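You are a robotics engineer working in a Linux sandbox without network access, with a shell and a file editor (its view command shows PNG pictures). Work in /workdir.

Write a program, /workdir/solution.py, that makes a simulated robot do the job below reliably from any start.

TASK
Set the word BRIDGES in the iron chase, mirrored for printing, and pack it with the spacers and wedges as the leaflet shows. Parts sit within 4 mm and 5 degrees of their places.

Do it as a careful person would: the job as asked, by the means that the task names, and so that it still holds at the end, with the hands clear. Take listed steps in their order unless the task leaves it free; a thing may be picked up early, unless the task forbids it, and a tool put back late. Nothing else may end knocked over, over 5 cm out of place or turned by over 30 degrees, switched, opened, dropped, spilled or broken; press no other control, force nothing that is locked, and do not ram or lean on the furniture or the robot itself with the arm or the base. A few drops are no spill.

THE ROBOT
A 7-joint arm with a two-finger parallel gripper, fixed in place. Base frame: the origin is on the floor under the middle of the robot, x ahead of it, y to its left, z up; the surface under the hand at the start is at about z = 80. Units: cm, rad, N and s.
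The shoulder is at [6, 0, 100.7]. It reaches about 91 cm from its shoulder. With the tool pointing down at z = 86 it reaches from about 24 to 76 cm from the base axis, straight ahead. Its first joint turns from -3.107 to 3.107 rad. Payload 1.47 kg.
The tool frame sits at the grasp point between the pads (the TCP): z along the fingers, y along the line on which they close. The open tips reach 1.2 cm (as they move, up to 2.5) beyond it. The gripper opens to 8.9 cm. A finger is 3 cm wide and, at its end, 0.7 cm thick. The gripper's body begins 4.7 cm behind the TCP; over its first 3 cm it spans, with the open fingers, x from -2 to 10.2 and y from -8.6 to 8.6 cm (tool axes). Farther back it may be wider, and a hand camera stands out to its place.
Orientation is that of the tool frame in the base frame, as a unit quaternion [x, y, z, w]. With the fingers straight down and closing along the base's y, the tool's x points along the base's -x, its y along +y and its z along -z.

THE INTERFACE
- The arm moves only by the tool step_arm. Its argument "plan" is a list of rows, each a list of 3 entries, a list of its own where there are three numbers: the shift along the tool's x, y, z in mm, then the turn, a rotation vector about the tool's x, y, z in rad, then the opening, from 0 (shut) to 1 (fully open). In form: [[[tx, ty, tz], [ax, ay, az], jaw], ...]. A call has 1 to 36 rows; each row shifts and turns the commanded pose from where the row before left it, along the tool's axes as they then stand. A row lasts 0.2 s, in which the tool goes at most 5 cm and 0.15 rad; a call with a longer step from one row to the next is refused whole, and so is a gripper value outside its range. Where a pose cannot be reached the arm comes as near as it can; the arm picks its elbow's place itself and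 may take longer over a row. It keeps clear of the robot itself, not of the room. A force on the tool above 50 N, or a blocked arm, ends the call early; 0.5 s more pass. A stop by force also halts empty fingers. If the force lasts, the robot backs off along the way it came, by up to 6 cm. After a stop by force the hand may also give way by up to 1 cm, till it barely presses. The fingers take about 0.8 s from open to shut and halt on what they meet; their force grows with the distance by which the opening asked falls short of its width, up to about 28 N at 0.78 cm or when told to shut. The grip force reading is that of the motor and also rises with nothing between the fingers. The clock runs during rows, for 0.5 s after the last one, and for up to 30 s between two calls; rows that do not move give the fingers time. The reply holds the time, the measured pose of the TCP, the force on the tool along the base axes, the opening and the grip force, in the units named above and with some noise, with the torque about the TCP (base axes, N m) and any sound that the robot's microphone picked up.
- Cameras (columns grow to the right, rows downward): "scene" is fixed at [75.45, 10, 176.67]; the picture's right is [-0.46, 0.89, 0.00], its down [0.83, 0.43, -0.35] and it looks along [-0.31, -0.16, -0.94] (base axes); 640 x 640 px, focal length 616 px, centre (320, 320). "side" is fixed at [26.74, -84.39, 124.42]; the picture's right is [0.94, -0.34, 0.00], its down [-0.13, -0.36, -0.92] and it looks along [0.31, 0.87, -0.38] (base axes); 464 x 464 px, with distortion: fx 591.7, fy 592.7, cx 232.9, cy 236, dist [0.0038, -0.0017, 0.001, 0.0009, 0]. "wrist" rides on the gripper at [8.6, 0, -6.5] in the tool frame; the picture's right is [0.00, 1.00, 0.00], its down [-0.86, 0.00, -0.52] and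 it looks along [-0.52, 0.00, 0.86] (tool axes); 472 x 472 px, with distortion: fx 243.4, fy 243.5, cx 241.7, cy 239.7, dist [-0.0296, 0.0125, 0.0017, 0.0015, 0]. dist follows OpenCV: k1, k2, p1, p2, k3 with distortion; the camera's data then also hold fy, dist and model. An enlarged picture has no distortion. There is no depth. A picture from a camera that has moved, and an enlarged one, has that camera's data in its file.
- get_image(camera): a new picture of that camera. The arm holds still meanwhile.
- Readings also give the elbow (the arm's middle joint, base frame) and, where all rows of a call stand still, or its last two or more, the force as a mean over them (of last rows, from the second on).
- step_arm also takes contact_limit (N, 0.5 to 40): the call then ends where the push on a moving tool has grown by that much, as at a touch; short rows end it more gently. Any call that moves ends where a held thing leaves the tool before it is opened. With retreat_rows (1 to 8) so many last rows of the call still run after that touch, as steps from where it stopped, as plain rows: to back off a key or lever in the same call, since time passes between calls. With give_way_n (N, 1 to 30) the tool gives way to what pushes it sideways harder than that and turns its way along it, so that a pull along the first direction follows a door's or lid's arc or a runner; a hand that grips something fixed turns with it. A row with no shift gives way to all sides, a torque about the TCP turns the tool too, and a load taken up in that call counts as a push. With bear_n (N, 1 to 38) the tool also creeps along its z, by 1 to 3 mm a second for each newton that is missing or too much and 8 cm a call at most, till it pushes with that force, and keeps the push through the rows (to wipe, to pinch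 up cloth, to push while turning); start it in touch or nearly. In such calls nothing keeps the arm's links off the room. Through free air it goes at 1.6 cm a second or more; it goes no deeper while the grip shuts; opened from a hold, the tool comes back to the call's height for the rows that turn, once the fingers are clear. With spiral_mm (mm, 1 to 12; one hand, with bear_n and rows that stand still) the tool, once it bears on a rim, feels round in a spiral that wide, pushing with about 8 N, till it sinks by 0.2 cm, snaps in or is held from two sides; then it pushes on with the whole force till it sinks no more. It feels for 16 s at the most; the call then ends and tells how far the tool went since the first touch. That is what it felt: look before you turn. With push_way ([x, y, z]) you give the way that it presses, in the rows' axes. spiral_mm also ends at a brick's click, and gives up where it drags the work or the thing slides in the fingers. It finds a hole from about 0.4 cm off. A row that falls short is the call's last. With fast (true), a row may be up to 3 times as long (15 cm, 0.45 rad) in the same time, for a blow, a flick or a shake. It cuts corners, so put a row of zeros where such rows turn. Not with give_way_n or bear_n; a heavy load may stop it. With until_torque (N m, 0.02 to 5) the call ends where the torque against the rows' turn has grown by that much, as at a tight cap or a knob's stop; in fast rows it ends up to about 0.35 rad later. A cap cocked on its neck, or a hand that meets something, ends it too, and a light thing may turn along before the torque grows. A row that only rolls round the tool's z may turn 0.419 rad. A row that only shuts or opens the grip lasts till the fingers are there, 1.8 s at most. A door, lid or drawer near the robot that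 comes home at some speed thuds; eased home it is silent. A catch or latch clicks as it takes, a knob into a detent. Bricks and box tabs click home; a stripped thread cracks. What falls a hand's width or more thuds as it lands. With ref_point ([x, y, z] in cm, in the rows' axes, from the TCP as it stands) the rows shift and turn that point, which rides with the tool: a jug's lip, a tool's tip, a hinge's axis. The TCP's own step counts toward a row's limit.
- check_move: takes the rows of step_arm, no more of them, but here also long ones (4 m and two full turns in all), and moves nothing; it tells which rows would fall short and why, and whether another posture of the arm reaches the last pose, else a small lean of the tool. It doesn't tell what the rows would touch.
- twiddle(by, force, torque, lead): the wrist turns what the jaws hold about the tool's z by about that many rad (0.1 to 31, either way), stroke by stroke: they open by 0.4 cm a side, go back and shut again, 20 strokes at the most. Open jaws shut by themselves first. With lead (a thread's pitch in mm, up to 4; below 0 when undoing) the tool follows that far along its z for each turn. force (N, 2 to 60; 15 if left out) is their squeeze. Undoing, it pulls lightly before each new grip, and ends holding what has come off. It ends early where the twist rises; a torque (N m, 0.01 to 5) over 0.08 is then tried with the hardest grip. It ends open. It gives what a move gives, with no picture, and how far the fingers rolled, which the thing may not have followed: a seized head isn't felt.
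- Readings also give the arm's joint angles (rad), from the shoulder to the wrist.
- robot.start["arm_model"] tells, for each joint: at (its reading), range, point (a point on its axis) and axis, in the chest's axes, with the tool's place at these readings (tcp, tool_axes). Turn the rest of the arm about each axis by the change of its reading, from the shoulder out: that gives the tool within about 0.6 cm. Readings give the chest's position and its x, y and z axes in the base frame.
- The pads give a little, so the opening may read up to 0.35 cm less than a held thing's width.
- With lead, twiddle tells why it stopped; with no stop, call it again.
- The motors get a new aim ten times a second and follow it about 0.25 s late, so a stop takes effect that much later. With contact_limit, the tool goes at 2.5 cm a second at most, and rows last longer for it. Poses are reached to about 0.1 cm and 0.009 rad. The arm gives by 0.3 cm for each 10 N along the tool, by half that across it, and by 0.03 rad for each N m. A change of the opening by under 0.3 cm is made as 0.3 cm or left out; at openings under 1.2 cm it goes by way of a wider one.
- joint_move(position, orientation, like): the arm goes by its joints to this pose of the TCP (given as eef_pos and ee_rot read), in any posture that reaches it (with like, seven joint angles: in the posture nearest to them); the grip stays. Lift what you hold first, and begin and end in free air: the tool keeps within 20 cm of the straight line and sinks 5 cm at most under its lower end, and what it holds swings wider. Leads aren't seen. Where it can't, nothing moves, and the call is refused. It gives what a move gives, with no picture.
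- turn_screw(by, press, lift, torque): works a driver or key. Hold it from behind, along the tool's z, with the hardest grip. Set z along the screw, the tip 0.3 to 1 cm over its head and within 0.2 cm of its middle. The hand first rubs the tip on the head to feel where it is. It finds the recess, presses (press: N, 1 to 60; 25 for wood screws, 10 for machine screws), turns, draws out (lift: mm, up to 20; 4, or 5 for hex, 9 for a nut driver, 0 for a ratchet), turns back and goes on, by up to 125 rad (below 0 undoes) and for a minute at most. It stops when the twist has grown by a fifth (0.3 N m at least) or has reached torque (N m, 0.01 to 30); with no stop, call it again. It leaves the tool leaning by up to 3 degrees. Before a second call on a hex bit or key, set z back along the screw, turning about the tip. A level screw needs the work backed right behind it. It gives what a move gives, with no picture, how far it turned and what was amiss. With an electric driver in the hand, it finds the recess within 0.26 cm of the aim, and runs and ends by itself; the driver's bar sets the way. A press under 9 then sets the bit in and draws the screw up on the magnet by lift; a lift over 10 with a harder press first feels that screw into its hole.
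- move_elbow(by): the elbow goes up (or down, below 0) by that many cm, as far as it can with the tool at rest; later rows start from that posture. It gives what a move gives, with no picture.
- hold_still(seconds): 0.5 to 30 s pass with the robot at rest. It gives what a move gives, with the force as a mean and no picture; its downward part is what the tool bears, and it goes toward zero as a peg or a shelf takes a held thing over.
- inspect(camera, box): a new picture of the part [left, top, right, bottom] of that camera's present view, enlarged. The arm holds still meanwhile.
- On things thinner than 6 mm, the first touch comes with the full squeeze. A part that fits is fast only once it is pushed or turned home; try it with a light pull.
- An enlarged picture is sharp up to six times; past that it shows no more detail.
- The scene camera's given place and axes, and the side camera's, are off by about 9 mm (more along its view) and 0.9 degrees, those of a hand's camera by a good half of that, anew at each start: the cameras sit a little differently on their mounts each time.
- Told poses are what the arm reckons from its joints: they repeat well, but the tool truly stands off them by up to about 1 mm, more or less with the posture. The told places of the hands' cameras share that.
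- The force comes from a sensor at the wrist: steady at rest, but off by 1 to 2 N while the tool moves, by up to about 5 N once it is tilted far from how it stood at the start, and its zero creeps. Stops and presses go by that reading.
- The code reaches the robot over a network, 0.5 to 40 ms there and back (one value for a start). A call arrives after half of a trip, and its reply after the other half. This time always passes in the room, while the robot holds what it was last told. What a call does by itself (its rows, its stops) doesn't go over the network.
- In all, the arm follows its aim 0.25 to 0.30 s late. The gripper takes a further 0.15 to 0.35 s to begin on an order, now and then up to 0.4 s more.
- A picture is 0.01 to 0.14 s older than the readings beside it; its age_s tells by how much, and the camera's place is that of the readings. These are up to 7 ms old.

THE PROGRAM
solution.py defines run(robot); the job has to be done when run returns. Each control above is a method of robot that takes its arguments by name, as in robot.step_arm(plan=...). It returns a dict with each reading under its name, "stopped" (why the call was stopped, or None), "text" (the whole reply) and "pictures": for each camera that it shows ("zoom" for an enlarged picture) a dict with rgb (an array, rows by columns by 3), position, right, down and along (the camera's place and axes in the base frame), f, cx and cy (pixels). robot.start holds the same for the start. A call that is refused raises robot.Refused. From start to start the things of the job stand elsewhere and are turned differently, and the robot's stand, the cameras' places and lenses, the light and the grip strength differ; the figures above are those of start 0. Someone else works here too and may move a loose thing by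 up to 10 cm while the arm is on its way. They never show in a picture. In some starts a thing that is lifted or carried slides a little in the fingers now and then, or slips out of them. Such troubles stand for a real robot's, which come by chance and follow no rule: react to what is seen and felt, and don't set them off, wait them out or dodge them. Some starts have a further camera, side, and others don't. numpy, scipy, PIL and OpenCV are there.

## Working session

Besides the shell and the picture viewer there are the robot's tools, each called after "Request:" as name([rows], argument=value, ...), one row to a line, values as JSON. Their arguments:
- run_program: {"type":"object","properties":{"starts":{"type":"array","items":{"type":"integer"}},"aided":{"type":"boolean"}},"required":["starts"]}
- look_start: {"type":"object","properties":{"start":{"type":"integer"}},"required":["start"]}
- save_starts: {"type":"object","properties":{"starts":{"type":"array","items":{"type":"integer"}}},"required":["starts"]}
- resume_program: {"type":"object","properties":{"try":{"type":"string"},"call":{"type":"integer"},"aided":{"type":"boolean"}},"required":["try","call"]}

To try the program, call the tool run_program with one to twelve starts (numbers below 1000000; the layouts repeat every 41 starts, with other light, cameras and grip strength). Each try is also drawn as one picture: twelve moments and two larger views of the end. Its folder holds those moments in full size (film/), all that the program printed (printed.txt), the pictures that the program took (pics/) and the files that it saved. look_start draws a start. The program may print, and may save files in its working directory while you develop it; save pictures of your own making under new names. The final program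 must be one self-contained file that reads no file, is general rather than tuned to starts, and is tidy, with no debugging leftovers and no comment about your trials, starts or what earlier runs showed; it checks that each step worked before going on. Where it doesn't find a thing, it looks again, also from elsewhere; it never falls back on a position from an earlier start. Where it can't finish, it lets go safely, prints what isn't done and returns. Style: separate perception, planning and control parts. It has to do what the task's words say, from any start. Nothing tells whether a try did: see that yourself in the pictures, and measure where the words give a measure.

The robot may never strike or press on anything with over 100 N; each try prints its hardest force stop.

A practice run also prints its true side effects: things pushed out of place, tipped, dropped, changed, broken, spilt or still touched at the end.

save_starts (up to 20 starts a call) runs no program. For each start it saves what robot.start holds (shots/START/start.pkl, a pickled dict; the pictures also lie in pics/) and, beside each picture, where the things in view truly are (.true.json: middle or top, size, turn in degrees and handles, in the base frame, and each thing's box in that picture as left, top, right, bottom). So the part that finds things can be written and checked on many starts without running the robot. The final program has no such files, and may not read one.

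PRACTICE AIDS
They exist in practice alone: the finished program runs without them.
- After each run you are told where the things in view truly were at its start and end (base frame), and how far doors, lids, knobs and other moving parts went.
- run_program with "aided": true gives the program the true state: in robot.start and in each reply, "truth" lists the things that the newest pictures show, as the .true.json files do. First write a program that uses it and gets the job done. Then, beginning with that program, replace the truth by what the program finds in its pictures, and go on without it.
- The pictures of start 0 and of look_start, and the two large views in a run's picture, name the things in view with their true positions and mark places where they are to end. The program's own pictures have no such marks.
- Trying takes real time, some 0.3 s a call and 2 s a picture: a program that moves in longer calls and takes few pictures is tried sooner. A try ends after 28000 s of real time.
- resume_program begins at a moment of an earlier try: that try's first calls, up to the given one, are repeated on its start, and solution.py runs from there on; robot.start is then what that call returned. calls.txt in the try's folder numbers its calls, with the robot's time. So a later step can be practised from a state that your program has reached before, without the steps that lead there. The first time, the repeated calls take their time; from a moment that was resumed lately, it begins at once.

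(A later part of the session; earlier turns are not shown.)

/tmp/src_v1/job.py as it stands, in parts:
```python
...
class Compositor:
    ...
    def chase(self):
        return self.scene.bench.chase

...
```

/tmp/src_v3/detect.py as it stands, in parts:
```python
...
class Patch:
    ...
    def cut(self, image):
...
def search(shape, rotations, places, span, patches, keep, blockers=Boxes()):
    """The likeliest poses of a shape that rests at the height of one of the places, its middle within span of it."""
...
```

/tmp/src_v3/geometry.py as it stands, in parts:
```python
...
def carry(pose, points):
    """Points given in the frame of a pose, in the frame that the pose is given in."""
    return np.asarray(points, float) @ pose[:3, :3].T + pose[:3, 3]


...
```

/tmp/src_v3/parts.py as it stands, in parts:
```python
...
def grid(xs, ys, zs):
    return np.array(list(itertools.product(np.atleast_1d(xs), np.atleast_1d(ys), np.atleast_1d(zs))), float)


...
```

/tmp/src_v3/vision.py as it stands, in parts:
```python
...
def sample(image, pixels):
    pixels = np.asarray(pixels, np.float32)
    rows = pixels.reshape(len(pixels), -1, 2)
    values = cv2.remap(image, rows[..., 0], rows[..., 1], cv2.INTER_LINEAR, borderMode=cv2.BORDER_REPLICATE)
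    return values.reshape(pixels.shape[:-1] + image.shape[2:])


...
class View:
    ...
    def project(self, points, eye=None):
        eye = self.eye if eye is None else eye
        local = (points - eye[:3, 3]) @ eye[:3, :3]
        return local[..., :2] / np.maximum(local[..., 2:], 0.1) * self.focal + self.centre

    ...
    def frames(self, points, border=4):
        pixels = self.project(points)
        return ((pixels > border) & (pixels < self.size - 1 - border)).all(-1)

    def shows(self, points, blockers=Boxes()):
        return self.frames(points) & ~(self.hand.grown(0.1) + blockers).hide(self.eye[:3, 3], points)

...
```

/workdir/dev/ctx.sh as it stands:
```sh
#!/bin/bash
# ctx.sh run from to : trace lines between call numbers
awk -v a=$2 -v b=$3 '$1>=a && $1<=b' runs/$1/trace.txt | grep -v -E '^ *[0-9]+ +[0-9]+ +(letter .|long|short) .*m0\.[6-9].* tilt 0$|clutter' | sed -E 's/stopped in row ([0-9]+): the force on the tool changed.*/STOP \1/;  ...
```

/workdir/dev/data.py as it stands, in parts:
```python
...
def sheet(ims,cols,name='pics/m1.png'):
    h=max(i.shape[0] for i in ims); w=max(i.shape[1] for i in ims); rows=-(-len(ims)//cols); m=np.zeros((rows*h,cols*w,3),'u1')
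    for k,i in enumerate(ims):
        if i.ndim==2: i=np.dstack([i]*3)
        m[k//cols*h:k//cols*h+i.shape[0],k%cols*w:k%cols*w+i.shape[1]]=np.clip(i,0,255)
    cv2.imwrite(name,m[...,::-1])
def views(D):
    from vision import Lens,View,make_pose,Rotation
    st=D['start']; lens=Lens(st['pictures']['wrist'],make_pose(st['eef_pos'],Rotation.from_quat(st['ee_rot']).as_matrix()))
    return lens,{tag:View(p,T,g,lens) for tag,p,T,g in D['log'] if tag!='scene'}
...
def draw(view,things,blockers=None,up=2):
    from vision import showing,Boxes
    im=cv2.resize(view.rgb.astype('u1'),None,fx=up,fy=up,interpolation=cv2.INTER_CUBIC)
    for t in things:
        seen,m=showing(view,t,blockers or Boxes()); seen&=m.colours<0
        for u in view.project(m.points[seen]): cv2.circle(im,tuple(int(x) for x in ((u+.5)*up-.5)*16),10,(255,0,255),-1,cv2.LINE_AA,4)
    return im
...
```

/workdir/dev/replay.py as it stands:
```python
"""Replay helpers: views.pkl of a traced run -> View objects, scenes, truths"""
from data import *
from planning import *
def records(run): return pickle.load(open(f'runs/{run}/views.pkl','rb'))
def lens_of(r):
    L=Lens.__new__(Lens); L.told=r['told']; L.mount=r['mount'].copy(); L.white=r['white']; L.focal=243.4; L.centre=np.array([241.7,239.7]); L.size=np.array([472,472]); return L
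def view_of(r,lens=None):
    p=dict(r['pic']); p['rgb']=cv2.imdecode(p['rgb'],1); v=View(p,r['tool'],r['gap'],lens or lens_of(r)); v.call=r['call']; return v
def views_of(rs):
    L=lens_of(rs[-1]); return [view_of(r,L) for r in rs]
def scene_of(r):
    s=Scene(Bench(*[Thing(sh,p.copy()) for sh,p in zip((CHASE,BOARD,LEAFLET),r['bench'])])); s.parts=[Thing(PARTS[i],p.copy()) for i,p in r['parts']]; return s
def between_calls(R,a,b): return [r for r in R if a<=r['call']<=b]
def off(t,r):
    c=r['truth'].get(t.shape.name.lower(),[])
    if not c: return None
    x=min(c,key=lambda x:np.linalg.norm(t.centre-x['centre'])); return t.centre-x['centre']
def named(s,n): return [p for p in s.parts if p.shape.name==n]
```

Request:
run_program(starts=[3,9,7,10,11,12,14,15], aided=true)

```text
start 3: the program ran to its end; ended at 1048 s after 765 calls; force stops 0; side effects: none; picture: runs/018_start3/film.png
truly, at the start (base frame, cm): long spacer middle [70.6, -37.8, 82.3], turned -90.0 degrees; letter b block middle [57.1, 14.0, 82.7], turned -115.0 degrees; letter r block middle [77.9, 10.6, 81.2], turned -10.0 degrees; letter i block middle [67.1, 5.9, 82.7], turned -25.0 degrees; letter d block middle [62.3, 24.0, 81.3], turned -34.0 degrees; letter g block middle [59.6, 2.9, 82.7], turned -87.0 degrees; letter e block middle [63.0, 17.5, 82.7], turned -179.0 degrees; letter s block middle [62.2, -45.1, 82.7], turned -95.0 degrees; short spacer middle [54.8, -44.1, 82.3], turned 174.0 degrees; long spacer middle [56.4, -34.1, 82.3], turned -173.0 degrees; short wedge middle [57.5, -6.6, 83.4], turned -90.0 degrees; long wedge middle [57.5, -19.1, 83.4], turned -90.0 degrees; typesetting board middle [64.1, -14.1, 80.7], turned -90.0 degrees;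 iron chase middle [67.3, -14.1, 82.1], turned -90.0 degrees; printing forme leaflet middle [84.4, -15.5, 93.3], turned -90.0 degrees
truly, at the end (base frame, cm): long spacer middle [70.8, -14.1, 82.7], turned -90.0 degrees; letter b block middle [68.1, -22.8, 83.1], turned -90.0 degrees; letter r block middle [68.1, -20.1, 83.1], turned -90.0 degrees; letter i block middle [68.1, -18.1, 83.1], turned -90.0 degrees; letter d block middle [68.1, -16.1, 83.1], turned -90.0 degrees; letter g block middle [68.1, -13.2, 83.1], turned -90.0 degrees; letter e block middle [68.1, -10.7, 83.1], turned -90.0 degrees; letter s block middle [68.1, -8.4, 83.1], turned -90.0 degrees; short spacer middle [68.1, -6.5, 82.7], turned -180.0 degrees; long spacer middle [65.4, -14.1, 82.7], turned -89.0 degrees; short wedge middle [68.1, -4.9, 83.8], turned -180.0 degrees; long wedge middle [63.9, -14.1, 83.8], turned -90.0 degrees; typesetting board middle [64.1, -14.1, 80.7], turned -90.0 degrees; iron chase middle [67.3, -14.1, 82.1], turned -90.0 degrees
truly, parts that move: label printer print key slides from 0 (shut) to 3 (open) mm: -0 at the start, -0 to -0 on the way, -0 at the end; blue mailer left side turns from 90 (shut) to 0 (open) degrees: 0 at the start, 0 to 0 on the way, 0 at the end
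Looking again: the letter I is not where it was.
chaos short spacer
Looking again: the short spacer slipped out.
BRIDGES is set and packed.
calls 765 t 1048.1 cpu 68

start 9: the program ran to its end; ended at 1166 s after 910 calls; force stops 0; side effects: none; picture: runs/018_start9/film.png
truly, at the start (base frame, cm): long spacer middle [65.6, -22.8, 82.3], turned -90.0 degrees; letter b block middle [50.3, 25.9, 82.7], turned 93.0 degrees; letter r block middle [74.4, 26.2, 81.2], turned -67.0 degrees; letter i block middle [63.9, 17.0, 82.7], turned 81.0 degrees; letter d block middle [47.4, 32.4, 81.9], turned 50.0 degrees; letter g block middle [50.9, 21.8, 82.7], turned 106.0 degrees; letter e block middle [56.3, 27.3, 82.7], turned -68.0 degrees; letter s block middle [55.2, -25.6, 82.7], turned 82.0 degrees; short spacer middle [47.7, -33.4, 80.6], turned -95.0 degrees; long spacer middle [60.9, -22.8, 82.3], turned -90.0 degrees; short wedge middle [52.5, 8.4, 83.4], turned -90.0 degrees; long wedge middle [52.5, -4.1, 83.4], turned -90.0 degrees; typesetting board middle [59.1, 0.9, 80.7], turned -90.0 degrees; iron chase middle [62.3, 0.9, 82.1], turned -90.0 degrees
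truly, at the end (base frame, cm): long spacer middle [65.8, 0.9, 82.7], turned -90.0 degrees; letter b block middle [63.1, -7.8, 83.1], turned -90.0 degrees; letter r block middle [63.1, -5.1, 83.1], turned -90.0 degrees; letter i block middle [63.1, -3.1, 83.1], turned 90.0 degrees; letter d block middle [63.1, -1.1, 83.1], turned -90.0 degrees; letter g block middle [63.1, 1.8, 83.1], turned -90.0 degrees; letter e block middle [63.1, 4.3, 83.1], turned -90.0 degrees; letter s block middle [63.1, 6.6, 83.1], turned 90.0 degrees; short spacer middle [63.1, 8.5, 82.7], turned 0.0 degrees; long spacer middle [60.4, 0.9, 82.7], turned -89.0 degrees; short wedge middle [63.0, 10.1, 83.8], turned 0.0 degrees; long wedge middle [58.9, 0.9, 83.8], turned -90.0 degrees; typesetting board middle [59.1, 0.9, 80.7], turned -90.0 degrees; iron chase middle [62.3, 0.9, 82.1], turned -90.0 degrees; printing forme leaflet middle [79.4, -0.5, 93.3], turned -90.0 degrees
truly, parts that move: label printer print key slides from 0 (shut) to 3 (open) mm: -0 at the start, -0 to -0 on the way, -0 at the end; embossing press lever turns from 0 (shut) to 48 (open) degrees: -0 at the start, -0 to -0 on the way, -0 at the end
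chaos long spacer
Looking again: the long spacer slipped out.
Looking again: the letter D has slid in the fingers.
Looking again: the letter D has slid in the fingers.
chaos letter D
Looking again: the letter D slipped out.
chaos letter E
Looking again: the letter E slipped out.
chaos short spacer
Looking again: the short spacer slipped out.
BRIDGES is set and packed.
calls 910 t 1166.3 cpu 103

start 7: the program ran to its end; ended at 1317 s after 1173 calls; force stops 0; side effects: none; picture: runs/018_start7/film.png
truly, at the start (base frame, cm): long spacer middle [55.6, -32.8, 82.3], turned -90.0 degrees; letter b block middle [46.1, 19.4, 82.7], turned 156.0 degrees; letter r block middle [57.2, 22.8, 82.7], turned 52.0 degrees; letter i block middle [47.5, 7.0, 82.7], turned 9.0 degrees; letter d block middle [39.7, 23.3, 82.7], turned 19.0 degrees; letter g block middle [44.6, 7.9, 82.7], turned -87.0 degrees; letter e block middle [53.6, 14.4, 82.7], turned -90.0 degrees; letter s block middle [41.7, -38.6, 82.7], turned -98.0 degrees; short spacer middle [46.0, -30.0, 82.3], turned 105.0 degrees; long spacer middle [50.9, -32.8, 82.3], turned -90.0 degrees; short wedge middle [42.5, -1.6, 83.4], turned -90.0 degrees; long wedge middle [43.1, -16.6, 83.4], turned 89.0 degrees; typesetting board middle [49.1, -9.1, 80.7], turned -90.0 degrees; iron chase middle [52.3, -9.1, 82.1], turned -90.0 degrees
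truly, at the end (base frame, cm): long spacer middle [55.8, -9.0, 82.7], turned -90.0 degrees; letter b block middle [53.1, -17.8, 83.1], turned -90.0 degrees; letter r block middle [53.1, -15.1, 83.1], turned -90.0 degrees; letter i block middle [53.1, -13.1, 83.1], turned 90.0 degrees; letter d block middle [53.1, -11.1, 83.1], turned -90.0 degrees; letter g block middle [53.1, -8.2, 83.1], turned -90.0 degrees; letter e block middle [53.1, -5.7, 83.1], turned -90.0 degrees; letter s block middle [53.1, -3.4, 83.1], turned -90.0 degrees; short spacer middle [50.0, -10.0, 84.0], turned 138.0 degrees; long spacer middle [50.9, -32.8, 82.3], turned -90.0 degrees; short wedge middle [42.5, -1.6, 83.4], turned -90.0 degrees; long wedge middle [43.1, -16.6, 83.4], turned 89.0 degrees; iron chase middle [52.3, -9.1, 82.1], turned -90.0 degrees; typesetting board middle [49.1, -9.1, 80.7], turned -90.0 degrees; printing forme leaflet middle [69.4, -10.5, 93.3], turned -90.0 degrees; loan card middle [53.0, 30.0, 80.1], turned -180.0 degrees
truly, parts that move: label printer print key slides from 0 (shut) to 3 (open) mm: -0 at the start, -0 to -0 on the way, -0 at the end; booklet stapler lever turns from 0 (shut) to 48 (open) degrees: -0 at the start, -0 to -0 on the way, -0 at the end; embossing press lever turns from 0 (shut) to 48 (open) degrees: -0 at the start, -0 to -0 on the way, -0 at the end; hole punch lever turns from 0 (shut) to 48 (open) degrees: -0 at the start, -0 to -0 on the way, -0 at the end; label printer z key slides from 0 (shut) to 3 (open) mm: -0 at the start, -0 to -0 on the way, -0 at the end; label printer r key slides from 0 (shut) to 3 (open) mm: -0 at the start, -0 to -0 on the way, -0 at the end; label printer y key slides from 0 (shut) to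 3 (open) mm: -0 at the start, -0 to -0 on the way, -0 at the end
chaos long spacer
Looking again: the long spacer slipped out.
chaos letter I
Looking again: the letter I slipped out.
chaos short spacer
Looking again: the short spacer slipped out.
Looking again: the fingers did not close on the short spacer as they should.
Looking again: the short spacer is not where it was.
Looking again: the fingers met something beside the short spacer.
Looking again: the fingers met something beside the short spacer.
Looking again: the fingers met something beside the short spacer.
Looking again: the fingers met something beside the short spacer.
Looking again: the fingers met something beside the short spacer.
Looking again: the fingers met something beside the short spacer.
Looking again: the fingers met something beside the short spacer.
Looking again: the fingers met something beside the short spacer.
Looking again: the fingers met something beside the short spacer.
Looking again: the fingers met something beside the short spacer.
Looking again: the fingers met something beside the short spacer.
Looking again: the fingers met something beside the short spacer.
Not in place: short spacer, near spacer, long wedge, short wedge.
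calls 1173 t 1316.9 cpu 123

start 10: the program ran to its end; ended at 1131 s after 857 calls; force stops 0; side effects: none; picture: runs/018_start10/film.png
truly, at the start (base frame, cm): long spacer middle [55.6, -22.8, 82.3], turned -90.0 degrees; letter b block middle [39.8, 25.8, 82.7], turned 66.0 degrees; letter r block middle [62.3, 24.0, 81.2], turned -15.0 degrees; letter i block middle [54.6, 19.4, 82.7], turned -141.0 degrees; letter d block middle [37.9, 37.6, 81.2], turned 167.0 degrees; letter g block middle [44.6, 17.9, 82.7], turned -87.0 degrees; letter e block middle [50.9, 34.3, 82.7], turned 12.0 degrees; letter s block middle [37.9, -36.4, 81.2], turned 83.0 degrees; short spacer middle [45.3, -15.6, 82.3], turned -116.0 degrees; long spacer middle [50.9, -22.8, 82.3], turned -90.0 degrees; short wedge middle [39.9, -13.4, 83.4], turned -77.0 degrees; long wedge middle [42.5, -4.1, 83.4], turned -90.0 degrees; typesetting board middle [49.1, 0.9, 80.7], turned -90.0 degrees; iron chase middle [52.3, 0.9, 82.1], turned -90.0 degrees; printing forme leaflet middle [69.4, -0.5, 93.3], turned -90.0 degrees; loan card middle [53.0, 40.0, 80.1], turned -180.0 degrees
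truly, at the end (base frame, cm): long spacer middle [55.8, 0.9, 82.7], turned -90.0 degrees; letter b block middle [53.1, -7.8, 83.1], turned -90.0 degrees; letter r block middle [53.1, -5.1, 83.1], turned -90.0 degrees; letter i block middle [53.1, -3.1, 83.1], turned -90.0 degrees; letter d block middle [53.1, -1.1, 83.1], turned -90.0 degrees; letter g block middle [53.1, 1.8, 83.1], turned -90.0 degrees; letter e block middle [53.1, 4.3, 83.1], turned -90.0 degrees; letter s block middle [53.1, 6.6, 83.1], turned -90.0 degrees; short spacer middle [53.1, 8.5, 82.7], turned -180.0 degrees; long spacer middle [50.4, 0.9, 82.7], turned -89.0 degrees; short wedge middle [53.0, 10.2, 83.8], turned 0.0 degrees; long wedge middle [48.9, 0.9, 83.8], turned -90.0 degrees; iron chase middle [52.3, 0.9, 82.1], turned -90.0 degrees; typesetting board middle [49.1, 0.9, 80.7], turned -90.0 degrees; printing forme leaflet middle [69.4, -0.5, 93.3], turned -90.0 degrees
truly, parts that move: label printer print key slides from 0 (shut) to 3 (open) mm: -0 at the start, -0 to -0 on the way, -0 at the end; eyelet press lever turns from 0 (shut) to 48 (open) degrees: -0 at the start, -0 to -0 on the way, -0 at the end
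chaos long spacer
Looking again: the long spacer slipped out.
chaos long spacer
Looking again: the long spacer slipped out.
chaos short spacer
Looking again: the short spacer slipped out.
chaos long wedge
Looking again: the long wedge slipped out.
BRIDGES is set and packed.
calls 857 t 1131.2 cpu 102

start 11: the program ran to its end; ended at 1005 s after 764 calls; force stops 0; side effects: none; picture: runs/018_start11/film.png
truly, at the start (base frame, cm): long spacer middle [70.6, -27.8, 82.3], turned -90.0 degrees; letter b block middle [58.4, 23.6, 82.7], turned 13.0 degrees; letter r block middle [69.7, 28.5, 82.7], turned -99.0 degrees; letter i block middle [61.4, 12.1, 82.7], turned -50.0 degrees; letter d block middle [61.5, 34.2, 81.3], turned 65.0 degrees; letter g block middle [55.4, 14.9, 82.7], turned -177.0 degrees; letter e block middle [76.2, 20.5, 81.2], turned -5.0 degrees; letter s block middle [64.9, -26.7, 82.7], turned 104.0 degrees; short spacer middle [56.1, -21.9, 82.3], turned 158.0 degrees; long spacer middle [55.8, -37.5, 82.3], turned -171.0 degrees; short wedge middle [57.5, 3.4, 83.4], turned -90.0 degrees; long wedge middle [57.5, -9.1, 83.4], turned -90.0 degrees; loan card middle [68.0, 35.0, 80.1], turned -180.0 degrees
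truly, at the end (base frame, cm): long spacer middle [70.8, -4.1, 82.7], turned 90.0 degrees; letter b block middle [68.1, -12.8, 83.1], turned -90.0 degrees; letter r block middle [68.1, -10.1, 83.1], turned -90.0 degrees; letter i block middle [68.1, -8.1, 83.1], turned -90.0 degrees; letter d block middle [68.1, -6.1, 83.1], turned -90.0 degrees; letter g block middle [68.1, -3.2, 83.1], turned -90.0 degrees; letter e block middle [68.1, -0.7, 83.1], turned -90.0 degrees; letter s block middle [68.1, 1.6, 83.1], turned 90.0 degrees; short spacer middle [68.1, 3.6, 82.7], turned 180.0 degrees; long spacer middle [65.4, -4.0, 82.7], turned -89.0 degrees; short wedge middle [68.1, 5.0, 83.8], turned 180.0 degrees; long wedge middle [63.9, -4.0, 83.8], turned -90.0 degrees; typesetting board middle [64.1, -4.1, 80.7], turned -90.0 degrees; iron chase middle [67.3, -4.1, 82.1], turned -90.0 degrees
truly, parts that move: label printer print key slides from 0 (shut) to 3 (open) mm: -0 at the start, -0 to -0 on the way, -0 at the end
chaos long spacer
Looking again: the long spacer slipped out.
Looking again: the long spacer slipped out.
Looking again: the long spacer slipped out.
BRIDGES is set and packed.
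calls 764 t 1005.0 cpu 71

start 12: the program ran to its end; ended at 1415 s after 1227 calls; force stops 0; side effects: none; picture: runs/018_start12/film.png
truly, at the start (base frame, cm): long spacer middle [60.6, -37.8, 82.3], turned -90.0 degrees; letter b block middle [49.6, 9.4, 82.7], turned -86.0 degrees; letter r block middle [57.2, 18.7, 82.7], turned 78.0 degrees; letter i block middle [57.6, 2.6, 82.7], turned 75.0 degrees; letter d block middle [48.1, 19.7, 82.7], turned -50.0 degrees; letter g block middle [46.5, 4.3, 82.7], turned -51.0 degrees; letter e block middle [63.1, 15.5, 82.7], turned -147.0 degrees; letter s block middle [52.1, -50.9, 81.2], turned 9.0 degrees; short spacer middle [55.3, -42.5, 82.3], turned 5.0 degrees; long spacer middle [45.4, -40.0, 82.3], turned 7.0 degrees; short wedge middle [47.5, -6.6, 83.4], turned -90.0 degrees; long wedge middle [49.8, -28.9, 83.4], turned -5.0 degrees; loan card middle [58.0, 25.0, 80.1], turned -180.0 degrees; ink pad middle [62.0, 38.0, 80.8], turned -90.0 degrees; rubber stamp middle [72.0, 26.0, 83.9], turned 90.0 degrees; rechargeable battery middle [63.0, 50.0, 82.4], turned 90.0 degrees
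truly, at the end (base frame, cm): long spacer middle [60.8, -14.1, 82.7], turned -90.0 degrees; letter b block middle [58.1, -22.8, 83.1], turned -90.0 degrees; letter r block middle [58.1, -20.1, 83.1], turned -90.0 degrees; letter i block middle [58.1, -18.1, 83.1], turned 90.0 degrees; letter d block middle [58.1, -16.1, 83.1], turned -90.0 degrees; letter g block middle [58.1, -13.2, 83.1], turned -90.0 degrees; letter e block middle [58.1, -10.7, 83.1], turned -90.0 degrees; letter s block middle [58.1, -8.4, 83.1], turned -90.0 degrees; short spacer middle [58.1, -6.5, 82.7], turned 180.0 degrees; long spacer middle [55.4, -14.1, 82.7], turned 91.0 degrees; short wedge middle [58.1, -4.9, 83.8], turned 0.0 degrees; long wedge middle [54.0, -14.1, 83.8], turned -89.0 degrees; typesetting board middle [54.1, -14.1, 80.7], turned -90.0 degrees; iron chase middle [57.3, -14.1, 82.1], turned -90.0 degrees; printing forme leaflet middle [74.4, -15.5, 93.3], turned -90.0 degrees; loan card middle [58.0, 25.0, 80.1], turned -180.0 degrees
truly, parts that move: label printer print key slides from 0 (shut) to 3 (open) mm: -0 at the start, -0 to -0 on the way, -0 at the end; hole punch lever turns from 0 (shut) to 48 (open) degrees: -0 at the start, -0 to -0 on the way, -0 at the end; label printer delete key slides from 0 (shut) to 3 (open) mm: -0 at the start, -0 to -0 on the way, -0 at the end; embossing press lever turns from 0 (shut) to 48 (open) degrees: -0 at the start, -0 to -0 on the way, -0 at the end; label printer r key slides from 0 (shut) to 3 (open) mm: -0 at the start, -0 to -0 on the way, -0 at the end; label printer z key slides from 0 (shut) to 3 (open) mm: -0 at the start, -0 to -0 on the way, -0 at the end
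chaos long spacer
Looking again: the long spacer slipped out.
chaos long spacer
Looking again: the long spacer slipped out.
chaos short wedge
Looking again: the short wedge slipped out.
Looking again: the short wedge is not where it was.
BRIDGES is set and packed.
calls 1227 t 1414.7 cpu 138

start 14: the program ran to its end; ended at 954 s after 726 calls; force stops 0; side effects: none; picture: runs/018_start14/film.png
truly, at the start (base frame, cm): long spacer middle [60.6, -27.8, 82.3], turned -90.0 degrees; letter b block middle [49.6, 19.4, 82.7], turned -86.0 degrees; letter r block middle [68.1, 23.3, 81.2], turned 30.0 degrees; letter i block middle [55.7, 16.0, 82.7], turned -65.0 degrees; letter d block middle [50.3, 32.4, 81.8], turned -135.0 degrees; letter g block middle [45.7, 14.0, 82.7], turned -85.0 degrees; letter e block middle [62.6, 29.5, 82.7], turned -54.0 degrees; letter s block middle [45.5, -33.2, 82.7], turned 152.0 degrees; short spacer middle [47.1, -24.1, 82.3], turned -22.0 degrees; long spacer middle [55.2, -39.9, 82.1], turned -94.0 degrees; short wedge middle [47.5, 3.4, 83.4], turned -90.0 degrees; long wedge middle [47.5, -9.1, 83.4], turned -90.0 degrees; loan card middle [58.0, 35.0, 80.1], turned -180.0 degrees; ink pad middle [62.0, 48.0, 80.8], turned -90.0 degrees
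truly, at the end (base frame, cm): long spacer middle [60.8, -4.1, 82.7], turned -90.0 degrees; letter b block middle [58.1, -12.8, 83.1], turned -90.0 degrees; letter r block middle [58.1, -10.2, 83.1], turned -90.0 degrees; letter i block middle [58.1, -8.2, 83.1], turned -90.0 degrees; letter d block middle [58.1, -6.1, 83.1], turned -90.0 degrees; letter g block middle [58.1, -3.2, 83.1], turned -90.0 degrees; letter e block middle [58.1, -0.7, 83.1], turned -90.0 degrees; letter s block middle [58.1, 1.6, 83.1], turned 90.0 degrees; short spacer middle [58.1, 3.5, 82.7], turned 0.0 degrees; long spacer middle [55.4, -4.1, 82.7], turned -89.0 degrees; short wedge middle [58.0, 5.1, 83.8], turned 180.0 degrees; long wedge middle [53.9, -4.1, 83.8], turned -90.0 degrees; typesetting board middle [54.1, -4.1, 80.7], turned -90.0 degrees; iron chase middle [57.3, -4.1, 82.1], turned -90.0 degrees; printing forme leaflet middle [74.4, -5.5, 93.3], turned -90.0 degrees
truly, parts that move: label printer print key slides from 0 (shut) to 3 (open) mm: -0 at the start, -0 to -0 on the way, -0 at the end; booklet stapler lever turns from 0 (shut) to 48 (open) degrees: -0 at the start, -0 to -0 on the way, -0 at the end; embossing press lever turns from 0 (shut) to 48 (open) degrees: -0 at the start, -0 to -0 on the way, -0 at the end
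Looking again: the long spacer slipped out.
chaos long spacer
Looking again: the long spacer slipped out.
BRIDGES is set and packed.
calls 726 t 953.5 cpu 76

start 15: the program ran to its end; ended at 941 s after 660 calls; force stops 0; side effects: none; picture: runs/018_start15/film.png
truly, at the start (base frame, cm): long spacer middle [65.6, -27.8, 82.3], turned -90.0 degrees; letter b block middle [54.6, 19.4, 82.7], turned -86.0 degrees; letter r block middle [58.6, 20.2, 82.7], turned 176.0 degrees; letter i block middle [63.0, 12.6, 82.7], turned -14.0 degrees; letter d block middle [57.3, 32.9, 81.3], turned -73.0 degrees; letter g block middle [55.1, 13.9, 82.7], turned -140.0 degrees; letter e block middle [74.4, 19.3, 81.2], turned 178.0 degrees; letter s block middle [56.0, -18.4, 82.7], turned -173.0 degrees; short spacer middle [50.1, -19.6, 82.3], turned 54.0 degrees; long spacer middle [53.0, -31.8, 82.3], turned -34.0 degrees; short wedge middle [52.5, 3.4, 83.4], turned -90.0 degrees; long wedge middle [52.5, -9.1, 83.4], turned -90.0 degrees; typesetting board middle [59.1, -4.1, 80.7], turned -90.0 degrees; iron chase middle [62.3, -4.1, 82.1], turned -90.0 degrees
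truly, at the end (base frame, cm): long spacer middle [65.8, -4.1, 82.7], turned -90.0 degrees; letter b block middle [63.1, -12.8, 83.1], turned -90.0 degrees; letter r block middle [63.1, -10.1, 83.1], turned -90.0 degrees; letter i block middle [63.1, -8.1, 83.1], turned -90.0 degrees; letter d block middle [63.1, -6.1, 83.1], turned -90.0 degrees; letter g block middle [63.1, -3.2, 83.1], turned -90.0 degrees; letter e block middle [63.1, -0.7, 83.1], turned -90.0 degrees; letter s block middle [63.1, 1.6, 83.1], turned 90.0 degrees; short spacer middle [63.1, 3.5, 82.7], turned -180.0 degrees; long spacer middle [60.4, -4.1, 82.7], turned -89.0 degrees; short wedge middle [63.0, 5.1, 83.8], turned 0.0 degrees; long wedge middle [58.9, -4.1, 83.8], turned -90.0 degrees; typesetting board middle [59.1, -4.1, 80.7], turned -90.0 degrees; iron chase middle [62.3, -4.1, 82.1], turned -90.0 degrees; printing forme leaflet middle [79.4, -5.5, 93.3], turned -90.0 degrees
truly, parts that move: label printer print key slides from 0 (shut) to 3 (open) mm: -0 at the start, -0 to -0 on the way, -0 at the end; hole punch lever turns from 0 (shut) to 48 (open) degrees: -0 at the start, -0 to -0 on the way, -0 at the end; embossing press lever turns from 0 (shut) to 48 (open) degrees: -0 at the start, -0 to -0 on the way, -0 at the end
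chaos long wedge
Looking again: the long wedge slipped out.
BRIDGES is set and packed.
calls 660 t 940.6 cpu 100
```

```bash
cd /workdir; grep -n -E 'CHAOS' runs/018_start7/trace.txt | cut -c1-120; c=$(grep 'CHAOS drop short' runs/018_start7/trace.txt | awk '{print $1}'); dev/ctx.sh 018_start7 $c $((c+200)) 165 | grep -v -E 'chase True|FORME|False|joint_move' | head -60
```

```text
24: 117   134   CHAOS drop long spacer [ 54.72 -19.41  88.49  -1.57   0.02   0.  ]
110: 277   352   CHAOS drop letter I [ 51.93 -11.36  90.79   1.57  -0.     0.  ]
234: 521   670   CHAOS drop short spacer [50.63 -7.85 90.79  1.21  0.   -0.  ]
 521 670 CHAOS drop short spacer [50.63 -7.85 90.79 1.21 0. -0. ]
 524 674 SETBACK the short spacer slipped out
 524 674 recover
 525 675 survey
 552 694 check_forme
 558 711 advance short spacer
 558 711 survey
 603 751 short wedge [42.57 -1.58 83.39] yaw 91 tilt 0 m0.56/7 true-off [ 0.07 0.02 -0.01] yaw -90.0 tilt 0
 603 751 letter D [ 53.16 -11.11 83.03] yaw -90 tilt 0 m0.51/12 true-off [ 0.06 -0.01 -0.07] yaw -90.0 tilt 0
 603 751 short spacer [55.82 40.1 80.64] yaw 90 tilt 85 m0.41/4 true-off [ 5.82 50.1 -3.36] yaw 138.0 tilt 52
 603 751 advance short spacer short spacer
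 603 751 examine short spacer
 609 776 short spacer [56.03 39.78 81.67] yaw -88 tilt 29 m0.50/4 true-off [ 6.03 49.78 -2.33] yaw 138.0 tilt 52 2 views
 609 776 pick short spacer
 615 785 > 14r lim 4 at [56.25, 38.74, 84.3] F [0.1, 0.0, -0.3] gap 5.16 
 617 788 SETBACK the fingers did not close on the short spacer as they should
 617 788 recover
 618 789 survey
 645 810 short wedge [42.57 -1.58 83.39] yaw 91 tilt 0 m0.56/7 true-off [ 0.07 0.02 -0.01] yaw -90.0 tilt 0
 645 810 letter D [ 53.16 -11.11 83.03] yaw -90 tilt 0 m0.51/12 true-off [ 0.06 -0.01 -0.07] yaw -90.0 tilt 0
 645 810 short spacer [56.03 39.79 81.67] yaw -88 tilt 29 m0.29/3 true-off [ 6.03 49.79 -2.33] yaw 138.0 tilt 52
 645 810 advance short spacer short spacer
 645 810 examine short spacer
 651 816 SETBACK the short spacer is not where it was
 651 816 recover
 652 818 survey
 679 837 short wedge [42.57 -1.58 83.39] yaw 91 tilt 0 m0.56/7 true-off [ 0.07 0.02 -0.01] yaw -90.0 tilt 0
 679 837 letter D [ 53.16 -11.11 83.03] yaw -90 tilt 0 m0.51/12 true-off [ 0.06 -0.01 -0.07] yaw -90.0 tilt 0
 679 837 short spacer [55.7 42.01 80.69] yaw 91 tilt 91 m0.43/3 true-off [ 5.7 52.01 -3.31] yaw 138.0 tilt 52
 679 837 advance short spacer short spacer
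 679 837 examine short spacer
 685 848 short spacer [54.43 40.86 80.72] yaw -179 tilt 15 m0.44/4 true-off [ 4.43 50.86 -3.28] yaw 138.0 tilt 52 2 views
 685 848 pick short spacer
 691 857 > 13r lim 4 at [54.41, 41.33, 83.94] F [-0.2, -0.1, 0.3] gap 5.16 STOP 13
 692 859 > 6r lim 4 at [54.42, 41.34, 83.94] F [-0.2, 0.1, 0.1] gap 5.16 STOP 5
 692 859 SETBACK the fingers met something beside the short spacer
 692 859 recover
 693 860 survey
 720 880 short wedge [42.57 -1.58 83.39] yaw 91 tilt 0 m0.56/7 true-off [ 0.07 0.02 -0.01] yaw -90.0 tilt 0
 720 880 letter D [ 53.16 -11.11 83.03] yaw -90 tilt 0 m0.51/12 true-off [ 0.06 -0.01 -0.07] yaw -90.0 tilt 0
 720 880 short spacer [54.57 40.87 80.71] yaw -179 tilt 15 m0.36/1 true-off [ 4.57 50.87 -3.29] yaw 138.0 tilt 52
 720 880 advance short spacer short spacer
 720 880 examine short spacer
```

```bash
cd /workdir && cat > dev/u9.py <<'E'
from replay import *
R=records('018_start7')
rs=between_calls(R,525,558); V=views_of(rs); s=scene_of(rs[-1]); P=np.array(rs[-1]['truth']['short spacer'][0]['centre'])
ims=[cut(v,draw(v,[]),P,5,280) for v in V if v.frames(P)][-7:]
ims+=[cv2.resize(v.rgb,(280,280)) for v in views_of(between_calls(R,680,691))]
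sheet(ims,5)
E
python3 dev/u9.py
```

```text
(no output)
```

View /workdir/pics/m1.png

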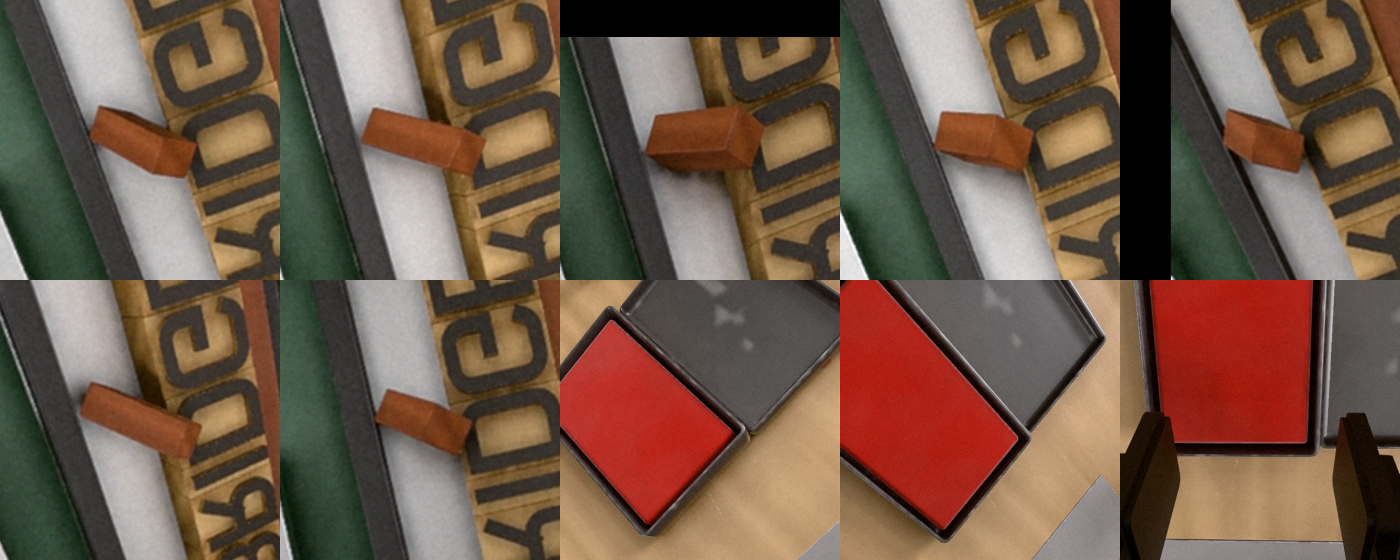

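```bash
cd /workdir && cat > dev/u10.py <<'E'
from replay import *
import re,collections
M=collections.defaultdict(list)
for f in glob.glob('runs/01[3578]*/trace.txt'):
    if '015_start3' in f: continue
    for l in open(f):
        m=re.search(r'(letter|long spacer|short spacer|long wedge|short wedge).* tilt (\d+) m([\d.]+)/(-?\d+) true-off \[([^\]]*)\].*?( views)?$',l.strip())
        if m and 'held' not in l:
            o=np.linalg.norm(np.array(m[5].split(),float)); M[m[1],bool(m[6]),o<.6].append((float(m[3]),f.split('/')[1],l.split()[0],int(m[2])))
for k in sorted(M):
    v=sorted(set(M[k])); ms=[x[0] for x in v]; print(k,len(v),np.percentile(ms,[0,2,10,50,100]), v[:2] if k[2] else v[-2:])
for f in sorted(glob.glob('runs/01[78]*/views.pkl')):
    R=records(f.split('/')[1]); rs=[r for r in R if 38<r['call']<=108 and r['radius']!=np.inf]; S=[];I=[]
    for r,v in zip(rs,views_of(rs)):
        s=scene_of(R[-1]); s0=scene_of(between_calls(R,102,130)[0])
        pts=[carry(p.pose,grid(np.linspace(-8,8,5),[0],[1.6])) for p in named(s0,'long spacer')]
        for P,O in ((np.concatenate(pts),S),(s0.bench.chase.centre*[1,1,0]+grid([2,3],[50,52],81),I)):
            P=P[v.shows(P)]
            if len(P): c=sample(v.rgb,v.project(P))/v.lens.white+6; O+=list(np.c_[np.log(c[:,0]/c[:,1]),np.log(c[:,1]/c[:,2])])
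    print(f.split('/')[1],np.median(S,0),np.max(S,0),np.median(I,0) if I else '')
E
python3 dev/u10.py
```

```text
('letter', False, np.True_) 939 [0.51 0.57 0.65 0.72 0.9 ] [(0.51, '018_start7', '1007', 0), (0.51, '018_start7', '1048', 0)]
('letter', True, np.True_) 243 [0.54 0.74 0.79 0.84 0.93] [(0.54, '015_start8', '526', 90), (0.57, '017_start8', '497', 90)]
('long spacer', False, np.True_) 300 [0.61 0.63 0.71 0.83 0.93] [(0.61, '018_start12', '710', 0), (0.61, '018_start12', '758', 0)]
('long spacer', True, np.True_) 94 [0.63 0.72 0.78 0.84 0.93] [(0.63, '015_start4', '772', 0), (0.71, '018_start12', '554', 0)]
('long wedge', False, np.True_) 151 [0.48 0.58 0.66 0.71 0.83] [(0.48, '017_start8', '149', 0), (0.57, '015_start8', '1032', 0)]
('long wedge', True, np.True_) 18 [0.7  0.71 0.73 0.79 0.86] [(0.7, '018_start15', '590', 0), (0.72, '018_start10', '734', 0)]
('short spacer', False, np.False_) 31 [0.29 0.32 0.35 0.49 0.79] [(0.79, '015_start9', '725', 0), (0.79, '015_start9', '762', 0)]
('short spacer', False, np.True_) 117 [0.38 0.38 0.59 0.76 0.86] [(0.38, '018_start12', '1023', 0), (0.38, '018_start12', '1071', 0)]
('short spacer', True, np.False_) 28 [0.43 0.43 0.44 0.76 0.79] [(0.79, '015_start9', '706', 0), (0.79, '015_start9', '743', 0)]
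('short spacer', True, np.True_) 83 [0.73 0.76 0.78 0.85 0.91] [(0.73, '018_start12', '517', 0), (0.74, '015_start5', '849', 0)]
('short wedge', False, np.False_) 1 [0.49 0.49 0.49 0.49 0.49] [(0.49, '018_start12', '851', 179)]
('short wedge', False, np.True_) 140 [0.39 0.51 0.56 0.65 0.77] [(0.39, '018_start12', '1164', 44), (0.41, '015_start5', '647', 91)]
('short wedge', True, np.True_) 19 [0.64 0.64 0.66 0.71 0.76] [(0.64, '013_start17', '567', 0), (0.65, '018_start12', '1170', 48)]
017_start1 [0.5  0.31] [0.65 0.45] [1.61 0.04]
017_start3 [0.54 0.4 ] [0.6  0.51] [1.61 0.41]
017_start5 [0.45 0.26] [0.5  0.32] [1.55 0.21]
017_start6 [0.48 0.34] [0.53 0.44] [1.44 0.3 ]
017_start8 [0.49 0.26] [0.58 0.37] [ 1.52 -0.  ]
017_start9 [0.45 0.29] [0.5  0.36] [1.46 0.3 ]
018_start10 [0.46 0.31] [0.5  0.38] [1.48 0.34]
018_start11 [0.5  0.32] [0.56 0.46] [1.53 0.13]
018_start12 [0.48 0.34] [0.53 0.41] [1.46 0.29]
018_start14 [0.49 0.27] [0.59 0.39] [1.5  0.02]
018_start15 [0.46 0.26] [0.53 0.37] [1.57 0.21]
018_start3 [0.54 0.4 ] [0.59 0.52] [1.59 0.41]
018_start7 [0.48 0.34] [0.56 0.46] [1.5  0.28]
018_start9 [0.46 0.29] [0.51 0.35] [1.46 0.29]
```

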